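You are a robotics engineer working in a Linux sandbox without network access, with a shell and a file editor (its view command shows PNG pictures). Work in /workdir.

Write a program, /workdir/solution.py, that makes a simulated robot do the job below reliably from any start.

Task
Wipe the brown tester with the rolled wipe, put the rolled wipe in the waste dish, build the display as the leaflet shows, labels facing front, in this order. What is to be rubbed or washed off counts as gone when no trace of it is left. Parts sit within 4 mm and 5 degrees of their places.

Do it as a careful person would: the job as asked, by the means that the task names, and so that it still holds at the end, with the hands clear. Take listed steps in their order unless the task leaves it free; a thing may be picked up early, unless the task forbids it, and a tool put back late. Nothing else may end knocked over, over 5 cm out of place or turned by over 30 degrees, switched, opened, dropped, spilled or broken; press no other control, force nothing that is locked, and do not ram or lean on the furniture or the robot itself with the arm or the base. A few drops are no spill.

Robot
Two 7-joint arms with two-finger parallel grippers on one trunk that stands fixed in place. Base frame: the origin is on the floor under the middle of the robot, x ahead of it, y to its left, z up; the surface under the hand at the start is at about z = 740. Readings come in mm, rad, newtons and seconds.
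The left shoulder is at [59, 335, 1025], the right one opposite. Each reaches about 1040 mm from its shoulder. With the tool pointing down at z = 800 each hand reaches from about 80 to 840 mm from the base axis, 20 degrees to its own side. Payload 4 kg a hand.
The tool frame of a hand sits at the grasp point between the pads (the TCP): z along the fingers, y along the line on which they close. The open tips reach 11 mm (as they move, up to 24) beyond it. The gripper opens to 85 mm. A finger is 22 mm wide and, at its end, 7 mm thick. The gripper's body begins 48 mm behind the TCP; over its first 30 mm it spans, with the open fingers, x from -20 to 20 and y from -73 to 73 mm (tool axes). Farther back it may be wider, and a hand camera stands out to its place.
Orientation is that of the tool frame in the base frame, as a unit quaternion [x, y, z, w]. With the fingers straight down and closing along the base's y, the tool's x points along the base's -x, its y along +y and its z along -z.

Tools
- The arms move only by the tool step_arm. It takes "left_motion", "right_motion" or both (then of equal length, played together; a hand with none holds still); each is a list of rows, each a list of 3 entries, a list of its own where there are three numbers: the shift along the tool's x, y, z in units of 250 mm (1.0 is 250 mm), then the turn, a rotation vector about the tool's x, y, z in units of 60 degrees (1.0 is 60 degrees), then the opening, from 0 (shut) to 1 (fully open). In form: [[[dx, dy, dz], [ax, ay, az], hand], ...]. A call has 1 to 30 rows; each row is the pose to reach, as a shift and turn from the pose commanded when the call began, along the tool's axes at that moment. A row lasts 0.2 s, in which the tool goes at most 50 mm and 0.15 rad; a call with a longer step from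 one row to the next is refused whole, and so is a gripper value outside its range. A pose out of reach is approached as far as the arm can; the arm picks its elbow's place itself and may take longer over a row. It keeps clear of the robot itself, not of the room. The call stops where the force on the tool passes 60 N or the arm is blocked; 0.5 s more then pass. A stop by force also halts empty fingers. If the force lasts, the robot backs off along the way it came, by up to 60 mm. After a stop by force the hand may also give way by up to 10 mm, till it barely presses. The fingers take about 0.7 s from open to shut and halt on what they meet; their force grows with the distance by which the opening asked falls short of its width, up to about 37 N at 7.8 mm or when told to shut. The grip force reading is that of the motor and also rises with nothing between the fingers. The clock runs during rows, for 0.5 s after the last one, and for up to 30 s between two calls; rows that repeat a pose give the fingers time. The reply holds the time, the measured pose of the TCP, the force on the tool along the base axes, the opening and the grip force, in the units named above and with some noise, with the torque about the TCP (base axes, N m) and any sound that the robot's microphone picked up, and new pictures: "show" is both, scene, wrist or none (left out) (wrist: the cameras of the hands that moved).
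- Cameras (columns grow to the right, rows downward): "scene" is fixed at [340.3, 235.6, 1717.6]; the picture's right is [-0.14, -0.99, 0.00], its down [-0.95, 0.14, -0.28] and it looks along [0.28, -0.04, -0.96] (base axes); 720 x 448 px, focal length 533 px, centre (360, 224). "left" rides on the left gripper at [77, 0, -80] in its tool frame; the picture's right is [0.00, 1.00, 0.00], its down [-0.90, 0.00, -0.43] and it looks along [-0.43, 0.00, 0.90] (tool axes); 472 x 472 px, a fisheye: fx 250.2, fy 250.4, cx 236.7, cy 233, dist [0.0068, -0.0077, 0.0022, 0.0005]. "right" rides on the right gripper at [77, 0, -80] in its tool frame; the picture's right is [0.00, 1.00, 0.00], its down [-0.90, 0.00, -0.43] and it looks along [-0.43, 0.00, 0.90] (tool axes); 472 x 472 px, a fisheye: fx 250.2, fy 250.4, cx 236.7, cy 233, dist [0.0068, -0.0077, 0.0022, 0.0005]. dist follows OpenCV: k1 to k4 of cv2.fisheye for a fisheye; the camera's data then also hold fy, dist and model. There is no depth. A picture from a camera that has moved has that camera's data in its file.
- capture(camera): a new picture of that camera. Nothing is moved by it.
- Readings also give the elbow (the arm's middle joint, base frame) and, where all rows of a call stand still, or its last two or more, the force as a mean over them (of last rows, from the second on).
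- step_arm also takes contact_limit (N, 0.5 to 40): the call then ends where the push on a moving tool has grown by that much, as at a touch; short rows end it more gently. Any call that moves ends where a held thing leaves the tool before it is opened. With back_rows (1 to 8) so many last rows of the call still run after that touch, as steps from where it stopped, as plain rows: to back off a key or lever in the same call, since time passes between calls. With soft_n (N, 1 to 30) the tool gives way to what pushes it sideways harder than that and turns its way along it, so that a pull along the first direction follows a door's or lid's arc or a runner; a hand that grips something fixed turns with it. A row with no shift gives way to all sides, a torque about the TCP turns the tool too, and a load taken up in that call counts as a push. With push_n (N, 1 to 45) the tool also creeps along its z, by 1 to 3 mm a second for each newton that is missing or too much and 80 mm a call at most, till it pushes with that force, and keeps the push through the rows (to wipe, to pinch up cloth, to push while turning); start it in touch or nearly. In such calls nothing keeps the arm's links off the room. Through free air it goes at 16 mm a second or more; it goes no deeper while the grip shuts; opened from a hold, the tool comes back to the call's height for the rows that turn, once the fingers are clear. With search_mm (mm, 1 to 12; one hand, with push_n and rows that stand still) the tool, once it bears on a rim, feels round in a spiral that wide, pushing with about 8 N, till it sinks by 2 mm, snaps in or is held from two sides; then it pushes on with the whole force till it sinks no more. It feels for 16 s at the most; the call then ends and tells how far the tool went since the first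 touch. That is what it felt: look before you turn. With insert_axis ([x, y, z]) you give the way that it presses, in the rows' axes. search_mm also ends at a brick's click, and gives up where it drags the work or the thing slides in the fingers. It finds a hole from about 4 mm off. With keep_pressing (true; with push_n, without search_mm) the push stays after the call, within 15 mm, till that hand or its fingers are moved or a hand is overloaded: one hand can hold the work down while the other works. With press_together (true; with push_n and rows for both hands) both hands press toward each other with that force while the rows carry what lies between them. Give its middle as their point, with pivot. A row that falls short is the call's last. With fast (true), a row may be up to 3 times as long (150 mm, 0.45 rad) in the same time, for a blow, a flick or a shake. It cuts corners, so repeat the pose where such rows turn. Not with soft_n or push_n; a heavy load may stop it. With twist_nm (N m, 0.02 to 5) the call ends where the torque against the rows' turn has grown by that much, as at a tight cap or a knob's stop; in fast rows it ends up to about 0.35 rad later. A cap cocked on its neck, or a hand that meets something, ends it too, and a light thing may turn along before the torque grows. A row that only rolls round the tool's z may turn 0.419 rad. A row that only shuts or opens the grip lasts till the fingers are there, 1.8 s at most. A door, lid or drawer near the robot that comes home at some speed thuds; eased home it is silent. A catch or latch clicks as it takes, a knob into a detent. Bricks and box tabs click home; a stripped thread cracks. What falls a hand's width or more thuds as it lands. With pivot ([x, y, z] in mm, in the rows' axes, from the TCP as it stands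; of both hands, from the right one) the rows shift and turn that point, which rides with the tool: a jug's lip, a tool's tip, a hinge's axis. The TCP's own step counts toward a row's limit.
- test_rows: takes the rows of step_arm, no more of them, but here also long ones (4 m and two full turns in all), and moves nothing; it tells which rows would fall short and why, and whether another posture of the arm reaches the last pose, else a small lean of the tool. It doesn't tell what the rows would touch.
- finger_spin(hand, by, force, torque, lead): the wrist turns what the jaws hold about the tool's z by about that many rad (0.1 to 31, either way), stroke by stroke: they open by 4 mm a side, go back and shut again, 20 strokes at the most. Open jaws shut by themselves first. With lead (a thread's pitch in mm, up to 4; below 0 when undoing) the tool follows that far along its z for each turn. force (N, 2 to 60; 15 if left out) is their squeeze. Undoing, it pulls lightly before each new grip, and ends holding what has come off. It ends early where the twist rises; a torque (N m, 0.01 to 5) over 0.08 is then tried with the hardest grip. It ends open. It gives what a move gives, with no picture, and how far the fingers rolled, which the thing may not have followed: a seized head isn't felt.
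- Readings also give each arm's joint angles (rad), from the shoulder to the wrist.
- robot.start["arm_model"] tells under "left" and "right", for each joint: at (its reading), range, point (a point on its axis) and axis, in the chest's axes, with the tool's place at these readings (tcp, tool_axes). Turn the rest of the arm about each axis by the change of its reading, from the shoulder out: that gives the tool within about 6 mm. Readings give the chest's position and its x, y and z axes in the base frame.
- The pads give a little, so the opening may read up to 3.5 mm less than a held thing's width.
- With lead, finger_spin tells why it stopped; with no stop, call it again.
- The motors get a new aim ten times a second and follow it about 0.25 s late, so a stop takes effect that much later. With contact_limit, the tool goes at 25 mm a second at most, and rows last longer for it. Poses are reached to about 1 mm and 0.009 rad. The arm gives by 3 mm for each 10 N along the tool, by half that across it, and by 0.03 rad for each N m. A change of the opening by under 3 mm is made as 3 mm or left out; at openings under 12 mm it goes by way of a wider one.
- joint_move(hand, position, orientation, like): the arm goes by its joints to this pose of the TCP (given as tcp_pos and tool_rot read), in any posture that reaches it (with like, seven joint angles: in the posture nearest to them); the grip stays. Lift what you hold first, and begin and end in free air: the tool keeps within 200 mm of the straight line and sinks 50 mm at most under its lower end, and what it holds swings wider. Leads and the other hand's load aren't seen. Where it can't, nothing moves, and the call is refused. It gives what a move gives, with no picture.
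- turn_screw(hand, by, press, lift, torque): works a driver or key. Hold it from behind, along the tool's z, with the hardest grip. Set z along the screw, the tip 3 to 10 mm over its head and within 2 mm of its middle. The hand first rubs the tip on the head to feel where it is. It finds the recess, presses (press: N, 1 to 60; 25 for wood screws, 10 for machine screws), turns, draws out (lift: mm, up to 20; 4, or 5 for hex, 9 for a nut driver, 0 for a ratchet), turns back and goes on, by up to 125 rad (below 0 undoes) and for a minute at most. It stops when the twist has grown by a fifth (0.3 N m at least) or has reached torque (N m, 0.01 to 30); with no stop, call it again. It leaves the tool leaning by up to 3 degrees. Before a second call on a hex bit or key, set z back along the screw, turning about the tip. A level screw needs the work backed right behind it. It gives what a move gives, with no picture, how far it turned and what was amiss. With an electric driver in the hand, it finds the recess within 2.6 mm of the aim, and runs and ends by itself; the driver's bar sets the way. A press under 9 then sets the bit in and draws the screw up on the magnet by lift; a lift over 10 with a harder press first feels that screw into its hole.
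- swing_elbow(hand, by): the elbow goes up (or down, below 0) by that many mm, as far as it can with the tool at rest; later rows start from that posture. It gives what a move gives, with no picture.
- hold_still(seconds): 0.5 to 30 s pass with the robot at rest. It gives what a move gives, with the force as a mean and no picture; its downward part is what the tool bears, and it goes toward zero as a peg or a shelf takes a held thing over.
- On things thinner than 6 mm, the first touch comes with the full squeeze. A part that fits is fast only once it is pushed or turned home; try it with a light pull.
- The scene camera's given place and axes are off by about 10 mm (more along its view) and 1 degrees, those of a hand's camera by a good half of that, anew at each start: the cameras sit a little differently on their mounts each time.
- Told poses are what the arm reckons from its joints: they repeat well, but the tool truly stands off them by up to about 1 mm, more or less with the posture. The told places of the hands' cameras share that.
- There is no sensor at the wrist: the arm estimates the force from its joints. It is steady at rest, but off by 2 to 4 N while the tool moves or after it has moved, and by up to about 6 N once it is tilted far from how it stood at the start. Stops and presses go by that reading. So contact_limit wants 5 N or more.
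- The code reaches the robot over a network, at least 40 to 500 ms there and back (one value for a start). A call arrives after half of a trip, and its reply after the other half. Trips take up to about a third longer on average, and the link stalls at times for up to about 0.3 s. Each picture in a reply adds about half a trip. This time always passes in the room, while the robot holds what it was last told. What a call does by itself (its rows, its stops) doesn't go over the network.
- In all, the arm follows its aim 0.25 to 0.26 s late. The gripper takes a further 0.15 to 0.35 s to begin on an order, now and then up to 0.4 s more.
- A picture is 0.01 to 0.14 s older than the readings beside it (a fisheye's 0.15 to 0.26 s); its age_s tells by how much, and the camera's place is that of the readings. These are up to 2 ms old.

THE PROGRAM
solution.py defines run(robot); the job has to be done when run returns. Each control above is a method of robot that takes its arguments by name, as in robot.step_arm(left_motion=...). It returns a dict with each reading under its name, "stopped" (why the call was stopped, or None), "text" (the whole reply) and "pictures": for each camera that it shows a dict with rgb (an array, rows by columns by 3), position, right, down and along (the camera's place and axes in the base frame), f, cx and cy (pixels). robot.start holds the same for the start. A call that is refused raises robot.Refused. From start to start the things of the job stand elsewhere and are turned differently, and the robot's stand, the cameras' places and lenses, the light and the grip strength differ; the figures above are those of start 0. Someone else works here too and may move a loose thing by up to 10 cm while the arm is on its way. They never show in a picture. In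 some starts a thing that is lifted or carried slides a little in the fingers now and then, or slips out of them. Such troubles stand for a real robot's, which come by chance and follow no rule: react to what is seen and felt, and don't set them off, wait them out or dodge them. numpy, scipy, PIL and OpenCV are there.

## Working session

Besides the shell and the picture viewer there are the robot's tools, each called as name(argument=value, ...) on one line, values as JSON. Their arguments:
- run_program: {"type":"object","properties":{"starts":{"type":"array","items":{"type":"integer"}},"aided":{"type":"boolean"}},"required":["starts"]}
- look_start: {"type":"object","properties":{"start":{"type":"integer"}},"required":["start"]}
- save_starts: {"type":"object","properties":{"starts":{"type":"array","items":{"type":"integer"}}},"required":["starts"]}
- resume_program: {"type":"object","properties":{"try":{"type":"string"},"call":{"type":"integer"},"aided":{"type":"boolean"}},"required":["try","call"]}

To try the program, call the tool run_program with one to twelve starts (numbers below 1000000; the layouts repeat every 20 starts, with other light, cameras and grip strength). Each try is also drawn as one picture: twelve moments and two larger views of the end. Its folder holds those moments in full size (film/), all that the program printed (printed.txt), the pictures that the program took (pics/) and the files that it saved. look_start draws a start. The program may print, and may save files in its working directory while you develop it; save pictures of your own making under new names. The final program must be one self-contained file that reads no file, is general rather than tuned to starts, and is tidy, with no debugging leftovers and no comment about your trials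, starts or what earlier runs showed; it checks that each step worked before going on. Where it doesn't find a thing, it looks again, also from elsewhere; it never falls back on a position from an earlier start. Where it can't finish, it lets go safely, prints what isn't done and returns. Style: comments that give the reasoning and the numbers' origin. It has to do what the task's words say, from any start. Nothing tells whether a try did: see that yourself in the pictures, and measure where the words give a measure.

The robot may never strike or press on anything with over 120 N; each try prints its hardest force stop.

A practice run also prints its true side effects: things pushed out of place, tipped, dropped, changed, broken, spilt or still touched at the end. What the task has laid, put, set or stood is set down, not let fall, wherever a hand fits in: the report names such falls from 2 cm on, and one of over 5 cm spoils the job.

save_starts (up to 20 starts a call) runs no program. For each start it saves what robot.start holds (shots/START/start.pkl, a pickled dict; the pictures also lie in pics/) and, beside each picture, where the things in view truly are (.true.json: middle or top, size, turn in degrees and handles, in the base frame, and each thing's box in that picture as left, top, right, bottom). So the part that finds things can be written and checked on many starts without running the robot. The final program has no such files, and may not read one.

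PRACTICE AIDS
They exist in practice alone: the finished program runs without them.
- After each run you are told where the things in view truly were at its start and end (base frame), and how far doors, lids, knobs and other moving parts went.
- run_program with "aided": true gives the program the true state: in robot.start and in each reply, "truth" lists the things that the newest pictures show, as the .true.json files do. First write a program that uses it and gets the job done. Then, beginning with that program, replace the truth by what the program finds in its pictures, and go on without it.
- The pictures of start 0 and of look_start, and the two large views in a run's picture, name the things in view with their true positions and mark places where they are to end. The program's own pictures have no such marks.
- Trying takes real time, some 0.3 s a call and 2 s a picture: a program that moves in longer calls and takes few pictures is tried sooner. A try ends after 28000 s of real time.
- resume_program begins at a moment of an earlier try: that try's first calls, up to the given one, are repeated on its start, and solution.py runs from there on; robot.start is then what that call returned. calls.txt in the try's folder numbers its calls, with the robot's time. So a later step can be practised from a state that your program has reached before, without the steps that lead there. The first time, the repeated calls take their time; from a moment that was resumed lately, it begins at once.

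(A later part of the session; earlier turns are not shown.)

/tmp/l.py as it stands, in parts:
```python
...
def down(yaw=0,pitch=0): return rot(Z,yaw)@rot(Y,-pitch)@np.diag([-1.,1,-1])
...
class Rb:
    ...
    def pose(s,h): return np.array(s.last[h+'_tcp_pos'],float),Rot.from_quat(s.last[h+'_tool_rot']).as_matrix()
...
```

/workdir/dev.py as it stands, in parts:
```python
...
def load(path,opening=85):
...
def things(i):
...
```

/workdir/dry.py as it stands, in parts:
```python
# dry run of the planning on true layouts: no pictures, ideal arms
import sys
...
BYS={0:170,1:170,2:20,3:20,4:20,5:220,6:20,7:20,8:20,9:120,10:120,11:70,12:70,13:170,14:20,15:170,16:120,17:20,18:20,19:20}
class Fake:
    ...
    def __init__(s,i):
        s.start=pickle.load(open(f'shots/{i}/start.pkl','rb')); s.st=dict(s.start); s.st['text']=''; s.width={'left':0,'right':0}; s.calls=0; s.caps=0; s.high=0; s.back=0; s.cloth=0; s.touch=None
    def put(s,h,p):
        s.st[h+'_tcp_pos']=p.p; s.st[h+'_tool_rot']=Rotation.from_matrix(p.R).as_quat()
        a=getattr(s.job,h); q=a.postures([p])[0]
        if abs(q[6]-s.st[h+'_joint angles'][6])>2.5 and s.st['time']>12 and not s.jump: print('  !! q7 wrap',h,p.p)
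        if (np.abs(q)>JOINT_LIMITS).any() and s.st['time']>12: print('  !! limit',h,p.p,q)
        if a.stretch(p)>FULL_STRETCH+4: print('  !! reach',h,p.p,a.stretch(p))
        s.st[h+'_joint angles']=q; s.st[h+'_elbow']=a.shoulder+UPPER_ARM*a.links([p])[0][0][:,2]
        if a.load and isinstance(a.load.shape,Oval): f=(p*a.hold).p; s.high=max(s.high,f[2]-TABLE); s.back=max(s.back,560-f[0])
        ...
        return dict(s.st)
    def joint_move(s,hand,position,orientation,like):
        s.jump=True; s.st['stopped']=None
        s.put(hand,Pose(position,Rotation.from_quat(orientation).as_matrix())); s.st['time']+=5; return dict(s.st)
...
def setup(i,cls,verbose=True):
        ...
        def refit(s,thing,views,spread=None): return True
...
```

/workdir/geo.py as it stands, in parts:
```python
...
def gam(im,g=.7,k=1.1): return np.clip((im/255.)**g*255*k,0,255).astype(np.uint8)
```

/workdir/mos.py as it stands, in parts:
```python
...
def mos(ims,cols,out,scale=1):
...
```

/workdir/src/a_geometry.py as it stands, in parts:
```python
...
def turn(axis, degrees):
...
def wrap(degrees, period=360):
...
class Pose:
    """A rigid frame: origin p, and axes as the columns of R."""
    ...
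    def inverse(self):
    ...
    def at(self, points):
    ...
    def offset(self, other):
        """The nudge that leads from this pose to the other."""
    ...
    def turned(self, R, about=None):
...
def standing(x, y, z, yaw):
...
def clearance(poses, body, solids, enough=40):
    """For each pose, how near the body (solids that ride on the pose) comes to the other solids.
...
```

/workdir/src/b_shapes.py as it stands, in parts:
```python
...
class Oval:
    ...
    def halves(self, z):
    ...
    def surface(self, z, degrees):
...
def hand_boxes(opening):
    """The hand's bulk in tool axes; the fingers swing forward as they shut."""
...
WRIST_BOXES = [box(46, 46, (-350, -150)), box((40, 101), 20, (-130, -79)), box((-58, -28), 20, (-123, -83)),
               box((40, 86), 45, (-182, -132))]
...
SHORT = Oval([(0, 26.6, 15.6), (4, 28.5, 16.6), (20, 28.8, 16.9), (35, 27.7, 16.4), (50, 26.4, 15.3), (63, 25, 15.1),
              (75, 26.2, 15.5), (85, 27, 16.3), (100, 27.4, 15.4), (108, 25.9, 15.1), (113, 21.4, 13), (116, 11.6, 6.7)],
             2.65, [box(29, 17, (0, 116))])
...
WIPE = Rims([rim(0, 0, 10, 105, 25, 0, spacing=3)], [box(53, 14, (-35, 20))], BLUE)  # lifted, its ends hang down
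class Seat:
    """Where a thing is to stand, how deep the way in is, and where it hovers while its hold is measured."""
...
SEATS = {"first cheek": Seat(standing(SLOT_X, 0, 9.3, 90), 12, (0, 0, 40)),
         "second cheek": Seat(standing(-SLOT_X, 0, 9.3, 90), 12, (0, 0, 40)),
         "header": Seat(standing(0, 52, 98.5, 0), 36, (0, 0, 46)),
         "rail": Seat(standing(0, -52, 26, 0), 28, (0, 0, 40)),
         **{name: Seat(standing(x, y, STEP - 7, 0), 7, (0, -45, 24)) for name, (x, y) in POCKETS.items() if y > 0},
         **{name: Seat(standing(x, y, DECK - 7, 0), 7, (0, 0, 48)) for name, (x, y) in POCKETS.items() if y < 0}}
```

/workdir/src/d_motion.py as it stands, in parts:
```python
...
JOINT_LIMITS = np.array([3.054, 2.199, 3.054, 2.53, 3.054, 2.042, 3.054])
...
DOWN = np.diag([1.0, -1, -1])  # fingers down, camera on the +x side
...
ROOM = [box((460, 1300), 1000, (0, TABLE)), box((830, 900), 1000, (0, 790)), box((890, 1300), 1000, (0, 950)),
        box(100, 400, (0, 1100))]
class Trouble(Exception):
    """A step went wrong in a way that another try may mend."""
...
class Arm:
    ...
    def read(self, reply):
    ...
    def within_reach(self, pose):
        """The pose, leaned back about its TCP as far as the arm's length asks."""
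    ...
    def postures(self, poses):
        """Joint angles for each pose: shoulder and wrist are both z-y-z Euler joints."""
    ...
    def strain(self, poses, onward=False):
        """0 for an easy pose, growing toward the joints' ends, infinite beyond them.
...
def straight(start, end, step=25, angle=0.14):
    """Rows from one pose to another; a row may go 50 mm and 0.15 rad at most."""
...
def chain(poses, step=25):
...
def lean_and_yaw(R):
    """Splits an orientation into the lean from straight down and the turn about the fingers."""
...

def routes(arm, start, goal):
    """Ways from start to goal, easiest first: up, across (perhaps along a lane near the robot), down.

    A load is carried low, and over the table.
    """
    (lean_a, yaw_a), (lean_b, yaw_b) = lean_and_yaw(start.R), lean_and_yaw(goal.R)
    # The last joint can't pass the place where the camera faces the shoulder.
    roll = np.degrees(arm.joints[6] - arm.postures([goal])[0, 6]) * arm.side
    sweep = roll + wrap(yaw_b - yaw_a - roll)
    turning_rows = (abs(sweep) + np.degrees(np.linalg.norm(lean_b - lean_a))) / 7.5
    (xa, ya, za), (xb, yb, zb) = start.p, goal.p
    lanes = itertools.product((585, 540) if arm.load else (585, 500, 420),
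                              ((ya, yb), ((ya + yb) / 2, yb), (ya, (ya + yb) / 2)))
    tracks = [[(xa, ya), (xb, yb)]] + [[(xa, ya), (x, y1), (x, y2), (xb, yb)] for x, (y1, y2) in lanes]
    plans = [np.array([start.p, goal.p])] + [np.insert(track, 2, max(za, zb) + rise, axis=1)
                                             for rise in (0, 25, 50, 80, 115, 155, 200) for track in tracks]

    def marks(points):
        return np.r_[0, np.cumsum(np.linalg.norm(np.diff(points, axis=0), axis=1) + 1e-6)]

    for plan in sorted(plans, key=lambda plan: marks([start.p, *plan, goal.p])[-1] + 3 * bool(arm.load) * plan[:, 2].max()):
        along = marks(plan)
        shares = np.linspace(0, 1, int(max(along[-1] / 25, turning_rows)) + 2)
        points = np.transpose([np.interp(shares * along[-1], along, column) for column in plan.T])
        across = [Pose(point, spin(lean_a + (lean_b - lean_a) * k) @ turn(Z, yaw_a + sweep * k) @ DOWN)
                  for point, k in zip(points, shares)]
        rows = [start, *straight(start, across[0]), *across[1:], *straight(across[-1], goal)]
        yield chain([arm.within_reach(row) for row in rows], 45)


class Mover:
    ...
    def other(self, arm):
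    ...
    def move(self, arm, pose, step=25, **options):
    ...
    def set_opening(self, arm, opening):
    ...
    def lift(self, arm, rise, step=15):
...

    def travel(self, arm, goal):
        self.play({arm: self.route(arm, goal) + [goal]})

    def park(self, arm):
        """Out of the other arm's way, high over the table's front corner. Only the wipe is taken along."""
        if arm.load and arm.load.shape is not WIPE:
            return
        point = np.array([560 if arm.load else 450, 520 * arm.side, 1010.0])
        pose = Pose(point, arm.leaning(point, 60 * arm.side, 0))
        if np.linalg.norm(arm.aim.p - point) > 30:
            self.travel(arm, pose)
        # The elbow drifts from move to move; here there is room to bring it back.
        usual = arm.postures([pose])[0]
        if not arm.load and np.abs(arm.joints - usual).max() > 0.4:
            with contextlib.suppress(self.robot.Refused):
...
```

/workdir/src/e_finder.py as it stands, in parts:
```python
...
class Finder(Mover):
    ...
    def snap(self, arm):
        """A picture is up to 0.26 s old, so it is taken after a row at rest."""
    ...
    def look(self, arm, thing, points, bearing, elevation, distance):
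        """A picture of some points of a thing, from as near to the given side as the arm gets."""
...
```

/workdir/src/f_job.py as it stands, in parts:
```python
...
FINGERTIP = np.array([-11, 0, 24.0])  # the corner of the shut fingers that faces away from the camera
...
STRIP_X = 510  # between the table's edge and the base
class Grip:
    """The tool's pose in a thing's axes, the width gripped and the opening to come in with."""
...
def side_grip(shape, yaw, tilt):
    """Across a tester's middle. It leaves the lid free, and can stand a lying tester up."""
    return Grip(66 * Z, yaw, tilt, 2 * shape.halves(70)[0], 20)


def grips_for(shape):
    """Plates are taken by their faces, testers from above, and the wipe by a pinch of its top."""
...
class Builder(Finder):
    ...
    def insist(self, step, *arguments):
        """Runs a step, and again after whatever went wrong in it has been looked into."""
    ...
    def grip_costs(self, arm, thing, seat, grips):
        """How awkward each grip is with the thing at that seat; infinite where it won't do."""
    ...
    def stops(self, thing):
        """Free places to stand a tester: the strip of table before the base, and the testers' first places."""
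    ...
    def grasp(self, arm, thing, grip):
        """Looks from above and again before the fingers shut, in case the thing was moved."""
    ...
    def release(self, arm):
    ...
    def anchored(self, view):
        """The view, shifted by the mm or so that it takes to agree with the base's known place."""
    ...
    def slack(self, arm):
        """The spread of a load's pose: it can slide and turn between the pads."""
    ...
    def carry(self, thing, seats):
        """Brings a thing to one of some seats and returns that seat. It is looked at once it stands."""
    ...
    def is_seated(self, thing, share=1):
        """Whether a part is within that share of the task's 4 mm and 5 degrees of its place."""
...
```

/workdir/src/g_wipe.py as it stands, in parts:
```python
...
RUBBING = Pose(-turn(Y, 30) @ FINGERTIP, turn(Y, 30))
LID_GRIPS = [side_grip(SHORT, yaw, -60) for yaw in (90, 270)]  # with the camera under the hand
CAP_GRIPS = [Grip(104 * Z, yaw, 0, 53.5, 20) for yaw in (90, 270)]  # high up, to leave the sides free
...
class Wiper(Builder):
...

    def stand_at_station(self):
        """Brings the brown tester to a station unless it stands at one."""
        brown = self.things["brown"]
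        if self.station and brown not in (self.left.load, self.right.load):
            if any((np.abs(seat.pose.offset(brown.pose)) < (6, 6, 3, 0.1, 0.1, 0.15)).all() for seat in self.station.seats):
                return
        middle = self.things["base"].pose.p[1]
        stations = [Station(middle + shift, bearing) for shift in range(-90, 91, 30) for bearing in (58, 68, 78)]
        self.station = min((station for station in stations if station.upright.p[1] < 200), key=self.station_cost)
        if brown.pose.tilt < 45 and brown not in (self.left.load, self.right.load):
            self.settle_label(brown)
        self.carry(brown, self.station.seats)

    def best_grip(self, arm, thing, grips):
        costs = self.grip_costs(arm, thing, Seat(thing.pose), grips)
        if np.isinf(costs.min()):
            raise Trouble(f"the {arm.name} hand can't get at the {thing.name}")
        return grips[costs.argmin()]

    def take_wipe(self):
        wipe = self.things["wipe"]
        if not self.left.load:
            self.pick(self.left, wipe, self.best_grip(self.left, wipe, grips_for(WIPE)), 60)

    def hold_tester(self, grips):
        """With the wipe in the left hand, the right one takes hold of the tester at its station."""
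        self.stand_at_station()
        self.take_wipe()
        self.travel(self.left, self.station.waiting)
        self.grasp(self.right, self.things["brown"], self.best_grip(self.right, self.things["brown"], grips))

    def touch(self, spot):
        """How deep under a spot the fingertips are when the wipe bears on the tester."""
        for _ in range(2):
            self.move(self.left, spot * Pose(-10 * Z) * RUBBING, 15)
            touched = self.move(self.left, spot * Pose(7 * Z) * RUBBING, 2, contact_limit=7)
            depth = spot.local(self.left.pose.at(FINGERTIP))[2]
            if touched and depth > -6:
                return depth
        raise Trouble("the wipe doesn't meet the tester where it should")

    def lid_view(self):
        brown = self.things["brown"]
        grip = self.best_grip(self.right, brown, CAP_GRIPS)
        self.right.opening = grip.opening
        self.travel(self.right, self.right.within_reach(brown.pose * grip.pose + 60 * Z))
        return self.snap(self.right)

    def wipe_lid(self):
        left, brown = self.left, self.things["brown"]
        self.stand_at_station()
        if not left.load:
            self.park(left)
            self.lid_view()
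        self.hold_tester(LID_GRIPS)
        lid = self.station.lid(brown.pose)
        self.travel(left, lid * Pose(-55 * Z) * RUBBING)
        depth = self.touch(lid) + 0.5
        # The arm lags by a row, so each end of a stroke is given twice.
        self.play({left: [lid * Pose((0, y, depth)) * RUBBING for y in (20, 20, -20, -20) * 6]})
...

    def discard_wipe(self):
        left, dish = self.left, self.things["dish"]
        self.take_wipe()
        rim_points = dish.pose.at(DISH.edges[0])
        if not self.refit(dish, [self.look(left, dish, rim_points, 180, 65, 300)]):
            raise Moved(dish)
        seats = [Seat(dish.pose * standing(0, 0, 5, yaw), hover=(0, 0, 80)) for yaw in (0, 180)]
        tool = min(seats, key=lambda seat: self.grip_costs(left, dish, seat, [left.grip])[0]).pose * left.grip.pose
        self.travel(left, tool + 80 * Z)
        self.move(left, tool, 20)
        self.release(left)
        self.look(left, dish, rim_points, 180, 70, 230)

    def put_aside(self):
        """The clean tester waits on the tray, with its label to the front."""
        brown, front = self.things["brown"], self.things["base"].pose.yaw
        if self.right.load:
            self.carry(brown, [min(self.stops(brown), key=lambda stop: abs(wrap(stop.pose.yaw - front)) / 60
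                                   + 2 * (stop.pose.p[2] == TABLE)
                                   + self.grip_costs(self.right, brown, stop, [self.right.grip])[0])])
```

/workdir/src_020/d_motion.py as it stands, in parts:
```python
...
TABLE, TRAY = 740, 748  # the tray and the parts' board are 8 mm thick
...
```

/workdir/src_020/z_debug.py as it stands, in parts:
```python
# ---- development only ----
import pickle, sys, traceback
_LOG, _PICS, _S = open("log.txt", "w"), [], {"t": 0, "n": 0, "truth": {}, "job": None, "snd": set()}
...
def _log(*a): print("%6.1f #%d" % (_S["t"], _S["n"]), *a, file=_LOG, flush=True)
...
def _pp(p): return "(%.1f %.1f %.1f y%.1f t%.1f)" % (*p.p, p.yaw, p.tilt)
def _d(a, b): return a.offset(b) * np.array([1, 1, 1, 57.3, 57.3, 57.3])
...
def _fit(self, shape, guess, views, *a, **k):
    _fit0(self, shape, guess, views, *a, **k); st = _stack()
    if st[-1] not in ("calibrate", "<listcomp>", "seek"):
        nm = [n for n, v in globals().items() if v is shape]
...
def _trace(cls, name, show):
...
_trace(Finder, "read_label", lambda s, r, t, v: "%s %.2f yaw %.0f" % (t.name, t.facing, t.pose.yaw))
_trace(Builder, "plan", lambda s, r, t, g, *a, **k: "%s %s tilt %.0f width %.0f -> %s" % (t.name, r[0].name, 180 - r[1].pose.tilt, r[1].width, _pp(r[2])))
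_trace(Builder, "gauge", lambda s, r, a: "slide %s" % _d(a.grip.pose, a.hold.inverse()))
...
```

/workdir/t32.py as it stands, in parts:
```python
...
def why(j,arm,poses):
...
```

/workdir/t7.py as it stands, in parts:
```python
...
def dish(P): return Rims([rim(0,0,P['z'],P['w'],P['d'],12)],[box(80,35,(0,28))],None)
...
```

```bash
cd /workdir; python3 - <<'E'
p='/workdir/src/d_motion.py'; s=open(p).read()
s=s.replace('''def routes(arm, start, goal):''','''def righting(pose, about):
    """Rows that turn a leaning tool about a point until its fingers are down."""
    return chain([pose.turned(spin(-lean_and_yaw(pose.R)[0] * k), about) for k in np.linspace(0, 1, 5)])


def routes(arm, start, goal):''')
s=s.replace('''    def travel(self, arm, goal):
        self.play({arm: self.route(arm, goal) + [goal]})
''','''    def travel(self, arm, goal):
        if (np.abs(arm.aim.offset(goal)) < (4, 4, 4, 0.05, 0.05, 0.05)).all():
            self.move(arm, goal)
            return
        if arm.joints[5] < 0:  # `postures` doesn't hold for a wrist that is bent backward
            self.play({arm: righting(arm.aim, (arm.load or arm).pose.p)})
        self.play({arm: self.route(arm, goal) + [goal]})

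    def lean_into(self, arm, goal, about):
        """Comes to a pose with the wrist bent backward: first with the fingers down, then leaning about a point."""
        rows = righting(goal, about)[::-1]
        self.travel(arm, rows[0])
        self.play({arm: chain([*rows, goal])})
''')
open(p,'w').write(s)
p='/workdir/src/f_job.py'; s=open(p).read()
s=s.replace('''    return Grip(66 * Z, yaw, tilt, 2 * shape.halves(70)[0], 20)''','''    return Grip(68 * Z, yaw, tilt, 2 * shape.halves(72)[0], 20)''')
open(p,'w').write(s)
p='/workdir/src/g_wipe.py'; s=open(p).read()
a=s.index('LID_GRIPS = '); b=s.index('    def stand_at_station')
s=s[:a]+'''LID_GRIPS = [side_grip(SHORT, yaw, 78) for yaw in (90, 270)]  # nearly level, so the camera is clear of the left hand
CAP_GRIPS = [Grip(104 * Z, yaw, 0, 53.5, 20) for yaw in (90, 270)]  # high up, to leave the sides free
SPINS = (-90, 0, 90, 180)  # narrow and wide sides in turn, within the last joint's range


class Station:
    """A place on the strip of table to wipe at. The left hand works from the side of `bearing`."""

    def __init__(self, y, bearing):
        self.upright = standing(STRIP_X - 3, y, TABLE, bearing - 90)
        self.seats = [Seat(self.upright * standing(0, 0, 0, yaw)) for yaw in (0, 180)]
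        # Leaning by 50 degrees toward the right hand, the tester offers its side to the left one.
        self.lean = self.upright.R @ turn(X, 50) @ turn(Z, -12)
        self.inward = self.lean @ turn(X, 90)
        self.waiting = self.lid(self.upright) * Pose((-190, 0, -70)) * RUBBING
        self.watching = Pose(self.upright.p + 13 * Z, self.inward) * Pose((-100, 55, -90))

    def lid(self, tester):
        return Pose(tester.at((0, 0, SHORT.height)), self.upright.R @ turn(Z, -90) @ DOWN)

    def holder(self, spin, hold):
        """The right tool, spun about its axis, such that the edge of the tester's foot is 1 mm over the table.

        Pressed on, the tester would swing between the fingers; the table stops that.
        """
        R = self.lean @ turn(Z, spin + 90) @ DOWN
        foot = self.upright.p + (1 - (SHORT.skin @ (R @ hold.R)[2]).min()) * Z
        return Pose(foot - R @ hold.p, R)

    def rubber(self, tester, z, depth):
        """The left tool, with its fingertips `depth` under the tester's skin at height z."""
        inward = self.inward[:, 2]
        radius = (SHORT.surface(max(z, 4), np.arange(0, 360, 5)) @ (inward @ tester.R)).max()
        return Pose(tester.at((0, 0, z)) + (depth - radius) * inward, self.inward) * RUBBING


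class Wiper(Builder):
    """Wipes the brown tester's lid and its four sides, and throws the wipe away."""

    station = None

    def station_cost(self, station):
        """Both arms work most easily near y = 120; what counts more is room for the hands and the tester."""
        hold = CAP_GRIPS[0].pose.inverse()
        holders = [station.holder(spin, hold) for spin in range(0, 360, 45)]
        rubbers = [station.rubber(holders[0] * hold, z, 0) for z in (0, 95)]
        solids = self.solids(skip=[self.things["brown"], self.left.load])
        gaps = [clearance(poses, body, solids) for poses, body in (
            ([station.upright * LID_GRIPS[0].pose, *holders], [(Pose(), hand_boxes(70) + WRIST_BOXES)]),
            ([station.waiting, station.watching, *rubbers], [(Pose(), hand_boxes(4) + WRIST_BOXES)]),
            ([station.upright], [(Pose(), SHORT.boxes)]))]
        return abs(station.upright.p[1] - 120) / 50 + (np.maximum(1 - np.concatenate(gaps) / 25, 0) ** 2).sum() * 4

'''+s[b:]
s=s.replace('''        stations = [Station(middle + shift, bearing) for shift in range(-90, 91, 30) for bearing in (58, 68, 78)]
        self.station = min((station for station in stations if station.upright.p[1] < 200), key=self.station_cost)
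''','''        self.station = min((Station(middle + shift, bearing) for shift in range(-100, 101, 20) for bearing in (52, 45, 59)),
                           key=self.station_cost)
''')
a=s.index('    def best_grip'); b=s.index('    def discard_wipe')
s=s[:a]+'''    def take_wipe(self):
        wipe, grips = self.things["wipe"], grips_for(WIPE)
        if not self.left.load:
            costs = self.grip_costs(self.left, wipe, Seat(wipe.pose), grips)
            if np.isinf(costs.min()):
                raise Trouble("the left hand can't get at the wipe")
            self.pick(self.left, wipe, grips[costs.argmin()], 60)

    def hover(self, grips):
        """Brings the right hand over the tester, for that grip which has the camera toward the left hand."""
        brown = self.things["brown"]
        grip = max(grips, key=lambda grip: (brown.pose * grip.pose).R[:, 0] @ self.station.upright.R[:, 1])
        tool, self.right.opening = brown.pose * grip.pose + 60 * Z, grip.opening
        self.lean_into(self.right, tool, tool.p)
        return grip

    def hold_tester(self, grips):
        """With the wipe in the left hand, the right one takes hold of the tester at its station."""
        self.stand_at_station()
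        self.take_wipe()
        self.travel(self.left, self.station.waiting)
        self.grasp(self.right, self.things["brown"], self.hover(grips))

    def touch(self, tool_at):
        """The depth at which the wipe bears on the tester; `tool_at` gives the left tool for a depth."""
        for _ in range(2):
            self.move(self.left, tool_at(-10), 15)
            touched = self.move(self.left, tool_at(7), 2, contact_limit=7)
            depth = (self.left.pose.at(FINGERTIP) - tool_at(0).at(FINGERTIP)) @ (tool_at(1).p - tool_at(0).p)
            if touched and depth > -6:
                return depth
        raise Trouble("the wipe doesn't meet the tester where it should")

    def lid_view(self):
        self.hover(CAP_GRIPS)
        return self.snap(self.right)

    def wipe_lid(self):
        left, brown = self.left, self.things["brown"]
        self.stand_at_station()
        if not left.load:
            self.park(left)
            self.lid_view()
        self.hold_tester(LID_GRIPS)

        def rubber(depth, y=0):
            return self.station.lid(brown.pose) * Pose((0, y, depth)) * RUBBING

        self.travel(left, rubber(-55))
        depth = self.touch(rubber) + 0.5
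        # The arm lags by a row, so each end of a stroke is given twice.
        self.play({left: [rubber(depth, y) for y in (20, 20, -20, -20) * 6] + straight(rubber(depth), rubber(-55))})
        self.travel(left, self.station.waiting)
        self.release(self.right)
        self.lid_view()

    def watch(self):
        """A picture of the side that is up; it also tells how the tester now sits in the fingers."""
        brown = self.things["brown"]
        view = self.snap(self.left)
        brown.views = []
        if not self.refit(brown, [view], self.slack(self.right)):
            brown.least_support *= 0.8
            raise Trouble("the brown tester is not seen well in the fingers")
        self.right.hold = self.right.pose.inverse() * brown.pose
        return view

    def rub_side(self, spin, press):
        """Strokes along one side, `press` mm deeper than the first touch."""
        left, right, station = self.left, self.right, self.station
        holder = station.holder(spin, right.hold)
        tester = holder * right.hold
        self.play({right: straight(right.aim, holder, 8), left: straight(left.aim, station.rubber(tester, 30, -35))})
        depth = self.touch(lambda depth: station.rubber(tester, 30, depth)) + press
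        top = 86 if spin % 180 else 95  # the right hand's fingers cover the narrow sides from z = 96 on
        self.play({left: [station.rubber(tester, z, depth) for z in (0, 0, 32, 64, top, top, 64, 32) * 6]})
        if spin % 180:
            # Under the fingers there is no room for a stroke, so the tester is rolled under the wipe.
            holders = [holder * Pose(R=turn(Z, angle)) + 2 * Z for angle in (0, 0) + (15, 30, 10, -10, -30, -15, 0) * 4]
            rubbers = [station.rubber(pose * right.hold, top, depth) for pose in holders]
            self.play({right: holders, left: [station.rubber(tester, 64, depth), *rubbers[1:]]})
        self.play({left: chain([left.aim, station.rubber(tester, 60, -35), station.watching])})
        self.lift(right, 20)

    def roll_to(self, spin, now):
        """Rolls the lifted tester from one spin to another; a row that only rolls may turn by 24 degrees."""
        angles = np.linspace(0, now - spin, abs(now - spin) // 22 + 2)
        self.play({self.right: [self.right.aim * Pose(R=turn(Z, angle)) for angle in angles[1:]]})

    def wipe_sides(self):
        left, right = self.arms
        self.hold_tester(CAP_GRIPS)
        self.lift(right, 30)
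        tool = self.station.holder(0, right.hold) + 25 * Z
        self.lean_into(right, tool, (tool * right.hold).p)
        self.travel(left, self.station.watching)
        for before, spin in zip((0, *SPINS), SPINS):
            self.roll_to(spin, before)
            self.watch()
            self.rub_side(spin, 1)
            self.watch()
        self.roll_to(0, SPINS[-1])
        self.move(right, self.station.holder(0, right.hold))

'''+s[b:]
s=s.replace('''        if self.right.load:
            self.carry(''','''        if self.right.load:
            self.park(self.left)
            self.lift(self.right, 25)
            self.carry(''')
open(p,'w').write(s)
p='/workdir/dry.py'; s=open(p).read()
s=s.replace("q=a.postures([p])[0]\n","q=a.postures([p])[0]\n        if abs(q[4])>2 and q[5]<1.6 and h=='right' and s.job.__class__.__mro__[1].__name__=='Wiper': q[4:]=wrap(q[4]+np.pi,2*np.pi),-q[5],wrap(q[6]+np.pi,2*np.pi); s.jump=True\n        if s.st[h+'_joint angles'][5]<.4: s.jump=True\n")
s=s.replace("if (np.abs(q)>JOINT_LIMITS).any() and","if (np.abs(q)>JOINT_LIMITS).any() and not s.jump and")
open(p,'w').write(s)
E
cat > dryw.py <<'E'
from dry import *
from t32 import why
for i in map(int,sys.argv[1:]):
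    t=time.time(); r,j=setup(i,Wiper); ro=j.route
    def route(arm,goal):
        try: return ro(arm,goal)
        except NoWay:
            print('  noway',arm.name,[f.name for f in __import__('traceback').extract_stack()[-5:-1]],why(j,arm,[arm.aim,goal]),arm.strain([arm.aim,goal])); raise
    j.route=route; pk=j.pick
    def pick(arm,thing,g,*a):
        if thing.name=='wipe': j.log.append('%s%d/%.1f'%(thing.name[:2],180.5-g.pose.tilt,j.grip_costs(arm,thing,Seat(thing.pose),[g])[0]))
        pk(arm,thing,g,*a)
    j.pick=pick; pl=j.play; worst={}
    def play(paths,**k):
        st=[f.name for f in __import__('traceback').extract_stack()[-4:-1]]
        for arm,rows in paths.items():
            g=clearance(rows,[(Pose(),hand_boxes(arm.gap if arm.load else arm.opening)+WRIST_BOXES)],[(Pose(),ROOM)]+j.solids(skip=[j.things['brown'],j.things['wipe'],j.things['dish']])).min()
            if g<8: worst[arm.name[0]+':'+st[1]]=int(g)
        return pl(paths,**k)
    j.play=play
    try:
        j.wipe_lid(); j.log.append('[y%d b%d c%.1f]'%(j.station.upright.p[1],j.station.upright.yaw+90.5,j.station_cost(j.station))); j.wipe_sides(); j.discard_wipe(); j.put_aside(); b=j.things['brown'].pose; j.log.append('z%d y%d'%(b.p[2],b.yaw))
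    except Trouble as e: print('  TROUBLE',e)
    print(i,' '.join(j.log),'| t %d cloth %d cpu %d'%(r.st['time'],r.cloth,time.time()-t),worst)
E
python3 dryw.py 0 5 2 2>&1 | tail -20 | cut -c1-220
```

```text
  !! limit left [643.1  246.1  977.28] [-0.11  1.16 -0.6   0.3   0.12  2.06  2.15]
0 bro:L0/0.0h55 wi54/1.3 [y110 b45 c2.5]h64 z747 y-90 | t 430 cloth 205 cpu 2 {'l:release': 1}
  !! limit left [643.1  256.1  977.28] [-0.12  1.16 -0.6   0.29  0.12  2.06  2.16]
  noway left ['<module>', 'wipe_lid', 'travel'] oth6 bas40 [0.   1.07]
  TROUBLE the left arm has no free way to [643. 256. 952.]
5 bro:L0/0.0h55 wi42/0.7 | t 219 cloth 41 cpu 1 {}
  !! limit left [643.1  256.1  977.28] [-0.12  1.16 -0.6   0.29  0.12  2.06  2.16]
  noway left ['<module>', 'wipe_lid', 'travel'] oth6 sec17 [0.   1.07]
  TROUBLE the left arm has no free way to [643. 256. 952.]
2 bro:R0/0.0h55 wi42/0.7 | t 206 cloth 43 cpu 1 {}
```

```bash
cd /workdir; python3 - <<'E'
p='/workdir/src/g_wipe.py'; s=open(p).read()
s=s.replace('''        self.waiting = self.lid(self.upright) * Pose((-190, 0, -70)) * RUBBING
''','''        self.waiting = self.on_lid(self.upright, -70) + 170 * Y
''')
s=s.replace('''    def lid(self, tester):
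        return Pose(tester.at((0, 0, SHORT.height)), self.upright.R @ turn(Z, -90) @ DOWN)
''','''    @staticmethod
    def on_lid(tester, depth, across=0):
        """The left tool, leaning toward its own side, with its fingertips `depth` under the lid's top."""
        return Pose(tester.at((across, 0, SHORT.height - depth)), turn(Z, -90) @ DOWN) * RUBBING
''')
s=s.replace('''
        def rubber(depth, y=0):
            return self.station.lid(brown.pose) * Pose((0, y, depth)) * RUBBING

        self.travel(left, rubber(-55))
        depth = self.touch(rubber) + 0.5
        # The arm lags by a row, so each end of a stroke is given twice.
        self.play({left: [rubber(depth, y) for y in (20, 20, -20, -20) * 6] + straight(rubber(depth), rubber(-55))})
        self.travel(left, self.station.waiting)
''','''        above = Station.on_lid(brown.pose, -50)
        self.move(left, above)
        depth = self.touch(lambda depth: Station.on_lid(brown.pose, depth)) + 0.5
        # The arm lags by a row, so each end of a stroke is given twice.
        strokes = [Station.on_lid(brown.pose, depth, across) for across in (20, 20, -20, -20) * 6 + (0,)]
        self.play({left: strokes + chain([strokes[-1], above, self.station.waiting])})
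''')
s=s.replace("def rubber(self, tester, z, depth):","def on_side(self, tester, z, depth):").replace("station.rubber(","station.on_side(")
open(p,'w').write(s)
E
(python3 dryw.py 0 1 2 3 4 5 6 7 8 9 > v/d1.txt 2>&1 &  python3 dryw.py 10 11 12 13 14 15 16 17 18 19 > v/d2.txt 2>&1; wait); cat v/d1.txt v/d2.txt | cut -c1-200
```

```text
0 bro:L0/0.0h55 wi54/1.3 [y110 b45 c2.5]h64 z747 y-90 | t 427 cloth 202 cpu 2 {'l:release': 1}
1 bro:L0/0.0h55 wi30/0.4 [y110 b45 c2.5]h64 z747 y-90 | t 438 cloth 203 cpu 2 {}
2 bro:R0/0.0h55 wi42/0.7 [y120 b45 c2.3]h64 z747 y-90 | t 415 cloth 203 cpu 2 {'l:release': 6}
3 bro:R0/0.0h55 wi30/0.7 [y120 b45 c2.3]h64 z747 y-90 | t 413 cloth 203 cpu 2 {}
4 bro:R0/0.0h55 wi42/0.7 [y100 b45 c2.7]h64 z747 y-89 | t 407 cloth 204 cpu 2 {'l:release': 6}
5 bro:L0/0.0h55 wi42/0.7 [y120 b45 c2.3]h64 z747 y-90 | t 427 cloth 203 cpu 2 {'l:release': 6}
6 bro:R0/0.0h55 wi30/0.6 [y80 b45 c3.1]h64 z747 y-89 | t 404 cloth 203 cpu 2 {}
7 bro:R0/0.0h55 wi30/0.6 [y80 b59 c3.1]h64 z747 y-89 | t 418 cloth 204 cpu 2 {}
8 bro:R0/0.0h55 wi30/0.6 [y100 b45 c2.7]h64 z747 y-90 | t 416 cloth 202 cpu 2 {}
9 bro:R0/0.0h55 wi42/0.7 [y120 b45 c2.3]h64 z747 y-90 | t 412 cloth 205 cpu 2 {'l:release': 6}
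10 bro:L0/0.0h55 wi30/0.4 [y120 b45 c2.3]h64 z747 y-90 | t 438 cloth 203 cpu 2 {}
11 bro:R0/0.0h55 wi30/0.6 [y110 b45 c2.5]h64 z747 y-90 | t 412 cloth 202 cpu 2 {}
12 bro:R0/0.0h55 wi30/0.7 [y110 b45 c2.5]h64 z747 y-90 | t 415 cloth 203 cpu 2 {}
13 bro:L0/0.0h55 wi30/0.4 [y110 b45 c2.5]h64 z747 y-90 | t 438 cloth 203 cpu 2 {}
14 bro:R0/0.0h55 wi30/0.7 [y120 b45 c2.3]h64 z747 y-90 | t 414 cloth 203 cpu 2 {}
15 bro:L0/0.0h55 wi30/0.4 [y110 b45 c2.5]h64 z747 y-90 | t 427 cloth 202 cpu 2 {}
16 bro:R0/0.0h55 wi30/0.4 [y120 b45 c2.3]h64 z747 y-90 | t 412 cloth 202 cpu 2 {}
17 bro:R0/0.0h55 wi42/0.7 [y100 b45 c2.7]h64 z747 y-90 | t 416 cloth 205 cpu 2 {'l:release': 6}
18 bro:R0/0.0h55 wi30/0.7 [y120 b45 c2.3]h64 z747 y-90 | t 412 cloth 203 cpu 2 {}
19 bro:R0/0.0h55 wi30/0.9 [y60 b59 c3.8]h64 z747 y-90 | t 414 cloth 204 cpu 3 {}
```

```bash
cd /workdir; python3 - <<'E'
p='/workdir/src/g_wipe.py'; s=open(p).read()
s=s.replace('''            self.pick(self.left, wipe, grips[costs.argmin()], 60)
''','''            self.pick(self.left, wipe, grips[costs.argmin()], 60)
            self.left.hold = grips[0].pose.inverse()  # it is limp, and hangs alike from every pinch
''')
a=s.index("        seats = [Seat(dish.pose"); b=s.index("        self.travel(left, tool + 80")
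s=s[:a]+'''        seat, grips = Seat(dish.pose + 5 * Z, hover=(0, 0, 80)), grips_for(WIPE)
        tool = seat.pose * grips[self.grip_costs(left, dish, seat, grips).argmin()].pose
'''+s[b:]
open(p,'w').write(s)
p='/workdir/src/f_job.py'; s=open(p).read()
s+='''
    def review(self):
        """A last look at the whole display, from both sides."""
        parts, views = [self.things[name] for name in SEATS], []
        points = np.array([part.pose.at(np.mean(part.shape.boxes, (0, 1))) for part in parts])
        for arm in self.arms:
            self.park(self.other(arm))
            views += [self.anchored(self.look(arm, None, points, 180 - swing * arm.side, elevation, 300))
                      for swing, elevation in ((50, 35), (15, 50))]
        for part in parts:
            part.views = []
            if not self.refit(part, views, (3, 3, 3, 3, 3, 3)) or not self.is_seated(part, 1.2):
                self.doubts.append(f"the {part.name} may not sit in its place")

    def let_go(self):
        """Sets down whatever is held and takes the hands away."""
        for arm in self.arms:
            with contextlib.suppress(Trouble, self.robot.Refused):
                if arm.load and isinstance(arm.load.shape, Oval):
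                    self.carry(arm.load, self.stops(arm.load))
            with contextlib.suppress(Trouble, self.robot.Refused):
                if arm.load:
                    self.move(arm, arm.aim + (TABLE - arm.load.pose.p[2]) * Z, contact_limit=8)
                    self.release(arm)
        for arm in self.arms:
            with contextlib.suppress(Trouble, self.robot.Refused):
                self.park(arm)
'''
open(p,'w').write(s)
E
cat > src/h_run.py <<'E'


def run(robot):
    job = Wiper(robot)
    steps = [("find the things", job.survey), ("wipe the brown tester's lid", job.wipe_lid),
             ("wipe the brown tester's sides", job.wipe_sides), ("put the wipe in the waste dish", job.discard_wipe),
             ("set the brown tester aside", job.put_aside),
             *((f"set the {name} in the display", job.install, name) for name in SEATS),
             ("check the display", job.review)]
    for done, (_, *step) in enumerate(steps):
        try:
            job.insist(*step)
        except Trouble as trouble:
            print(f"Stopped: {trouble}. Not done: {'; '.join(words for words, *_ in steps[done:])}.")
            break
    job.let_go()
    for doubt in job.doubts:
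        print(f"Not confirmed: {doubt}.")
E
python3 - <<'E'
p='/workdir/src/z_debug.py'; s=open(p).read()
a=s.index('_trace(Builder, "plan"'); 
s=s[:a]+'''_trace(Builder, "plan", lambda s, r, t, g, *a, **k: "%s %s tilt %.0f width %.0f -> %s" % (t.name, r[0].name, 180 - r[1].pose.tilt, r[1].width, _pp(r[2].pose)))
_trace(Builder, "refit_from_two_sides", lambda s, r, a, t, sp: "GAUGE %s slide %s" % (t.name, _d(a.grip.pose, t.pose.inverse() * a.pose)) if a.load else None)
_trace(Builder, "is_seated", lambda s, r, t, *_: "INSPECT %s %s off %s" % (t.name, r, _d(s.things["base"].pose * SEATS[t.name].pose, t.pose)))
_trace(Builder, "install", lambda s, r, n, *a: n + " done")
_trace(Wiper, "touch", lambda s, r, *a: "depth %.1f" % r)
_trace(Wiper, "watch", lambda s, r: "GAUGE pic %d slide %s" % (r.k, _d(s.right.grip.pose, s.right.hold.inverse())))
_trace(Wiper, "stand_at_station", lambda s, r: _pp(s.station.upright))
for _n in ("wipe_lid", "wipe_sides", "discard_wipe", "put_aside", "review", "recover"): _trace(Wiper, _n, lambda *a, **k: "done")
_run0 = run
def run(robot):
    try: _run0(robot)
    except Exception:
        traceback.print_exc(file=_LOG); print(traceback.format_exc()[-90:])
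    finally:
        _log("END"); pickle.dump(_PICS, open("pics.pkl", "wb"))
'''
s=s.replace('''    if st[-1] not in ("calibrate", "<listcomp>", "seek"):''','''    if st[-1] not in ("calibrate", "<listcomp>", "seek") and (st[-1] != "confirmed" or self.support > .36):''')
open(p,'w').write(s)
E
cat > src/y_fake.txt <<'E'
def _fake_take(self):
    a = self.left
    if not a.load:
        wipe, grips = self.things["wipe"], grips_for(WIPE); g = grips[self.grip_costs(a, wipe, Seat(wipe.pose), grips).argmin()]
        self.park(self.right); a.opening = g.opening; self.travel(a, a.within_reach(wipe.pose * g.pose + 60 * Z)); self.refit(wipe, [self.snap(a)])
        self.move(a, wipe.pose * g.pose, 20); self.refit(wipe, [self.snap(a)]); self.lift(a, 60); self.set_opening(a, 0)
        a.load, a.grip, a.hold = wipe, g, grips[0].pose.inverse(); g.width = -9
Wiper.take_wipe = _fake_take
E
./mk.sh src/y_fake.txt; cat > t34.py <<'E'
from dev import *
from dry import BYS
ims=[]
for i in range(20):
    s=pickle.load(open(f'shots/{i}/start.pkl','rb')); p=s['pictures']['scene']; rgb=p['rgb'][...,::-1]
    R=np.array([p['right'],p['down'],p['along']]).T
    a=np.arange(260,-260,-1.4)[None,:,None]; b=np.arange(600,440,-1.4)[:,None,None]
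    P=np.array([0,BYS[i]+0.,744])+a*Y+b*X
    c=(P-p['position'])@R; u=(c[...,:2]/c[...,2:]*p['f']+(p['cx'],p['cy'])).astype(np.float32)
    im=gam(cv2.remap(np.ascontiguousarray(rgb),u,None,cv2.INTER_CUBIC)); cv2.putText(im,str(i),(2,12),0,.45,(0,0,255),1)
    for y in (-100,100): cv2.circle(im,(int((260-y)/1.4),int((600-507)/1.4)),int(29/1.4),(255,0,255),1)
    ims.append(im)
mos(ims,4,'v/strip.png')
E
python3 t34.py
```

```text
1680 solution.py
```

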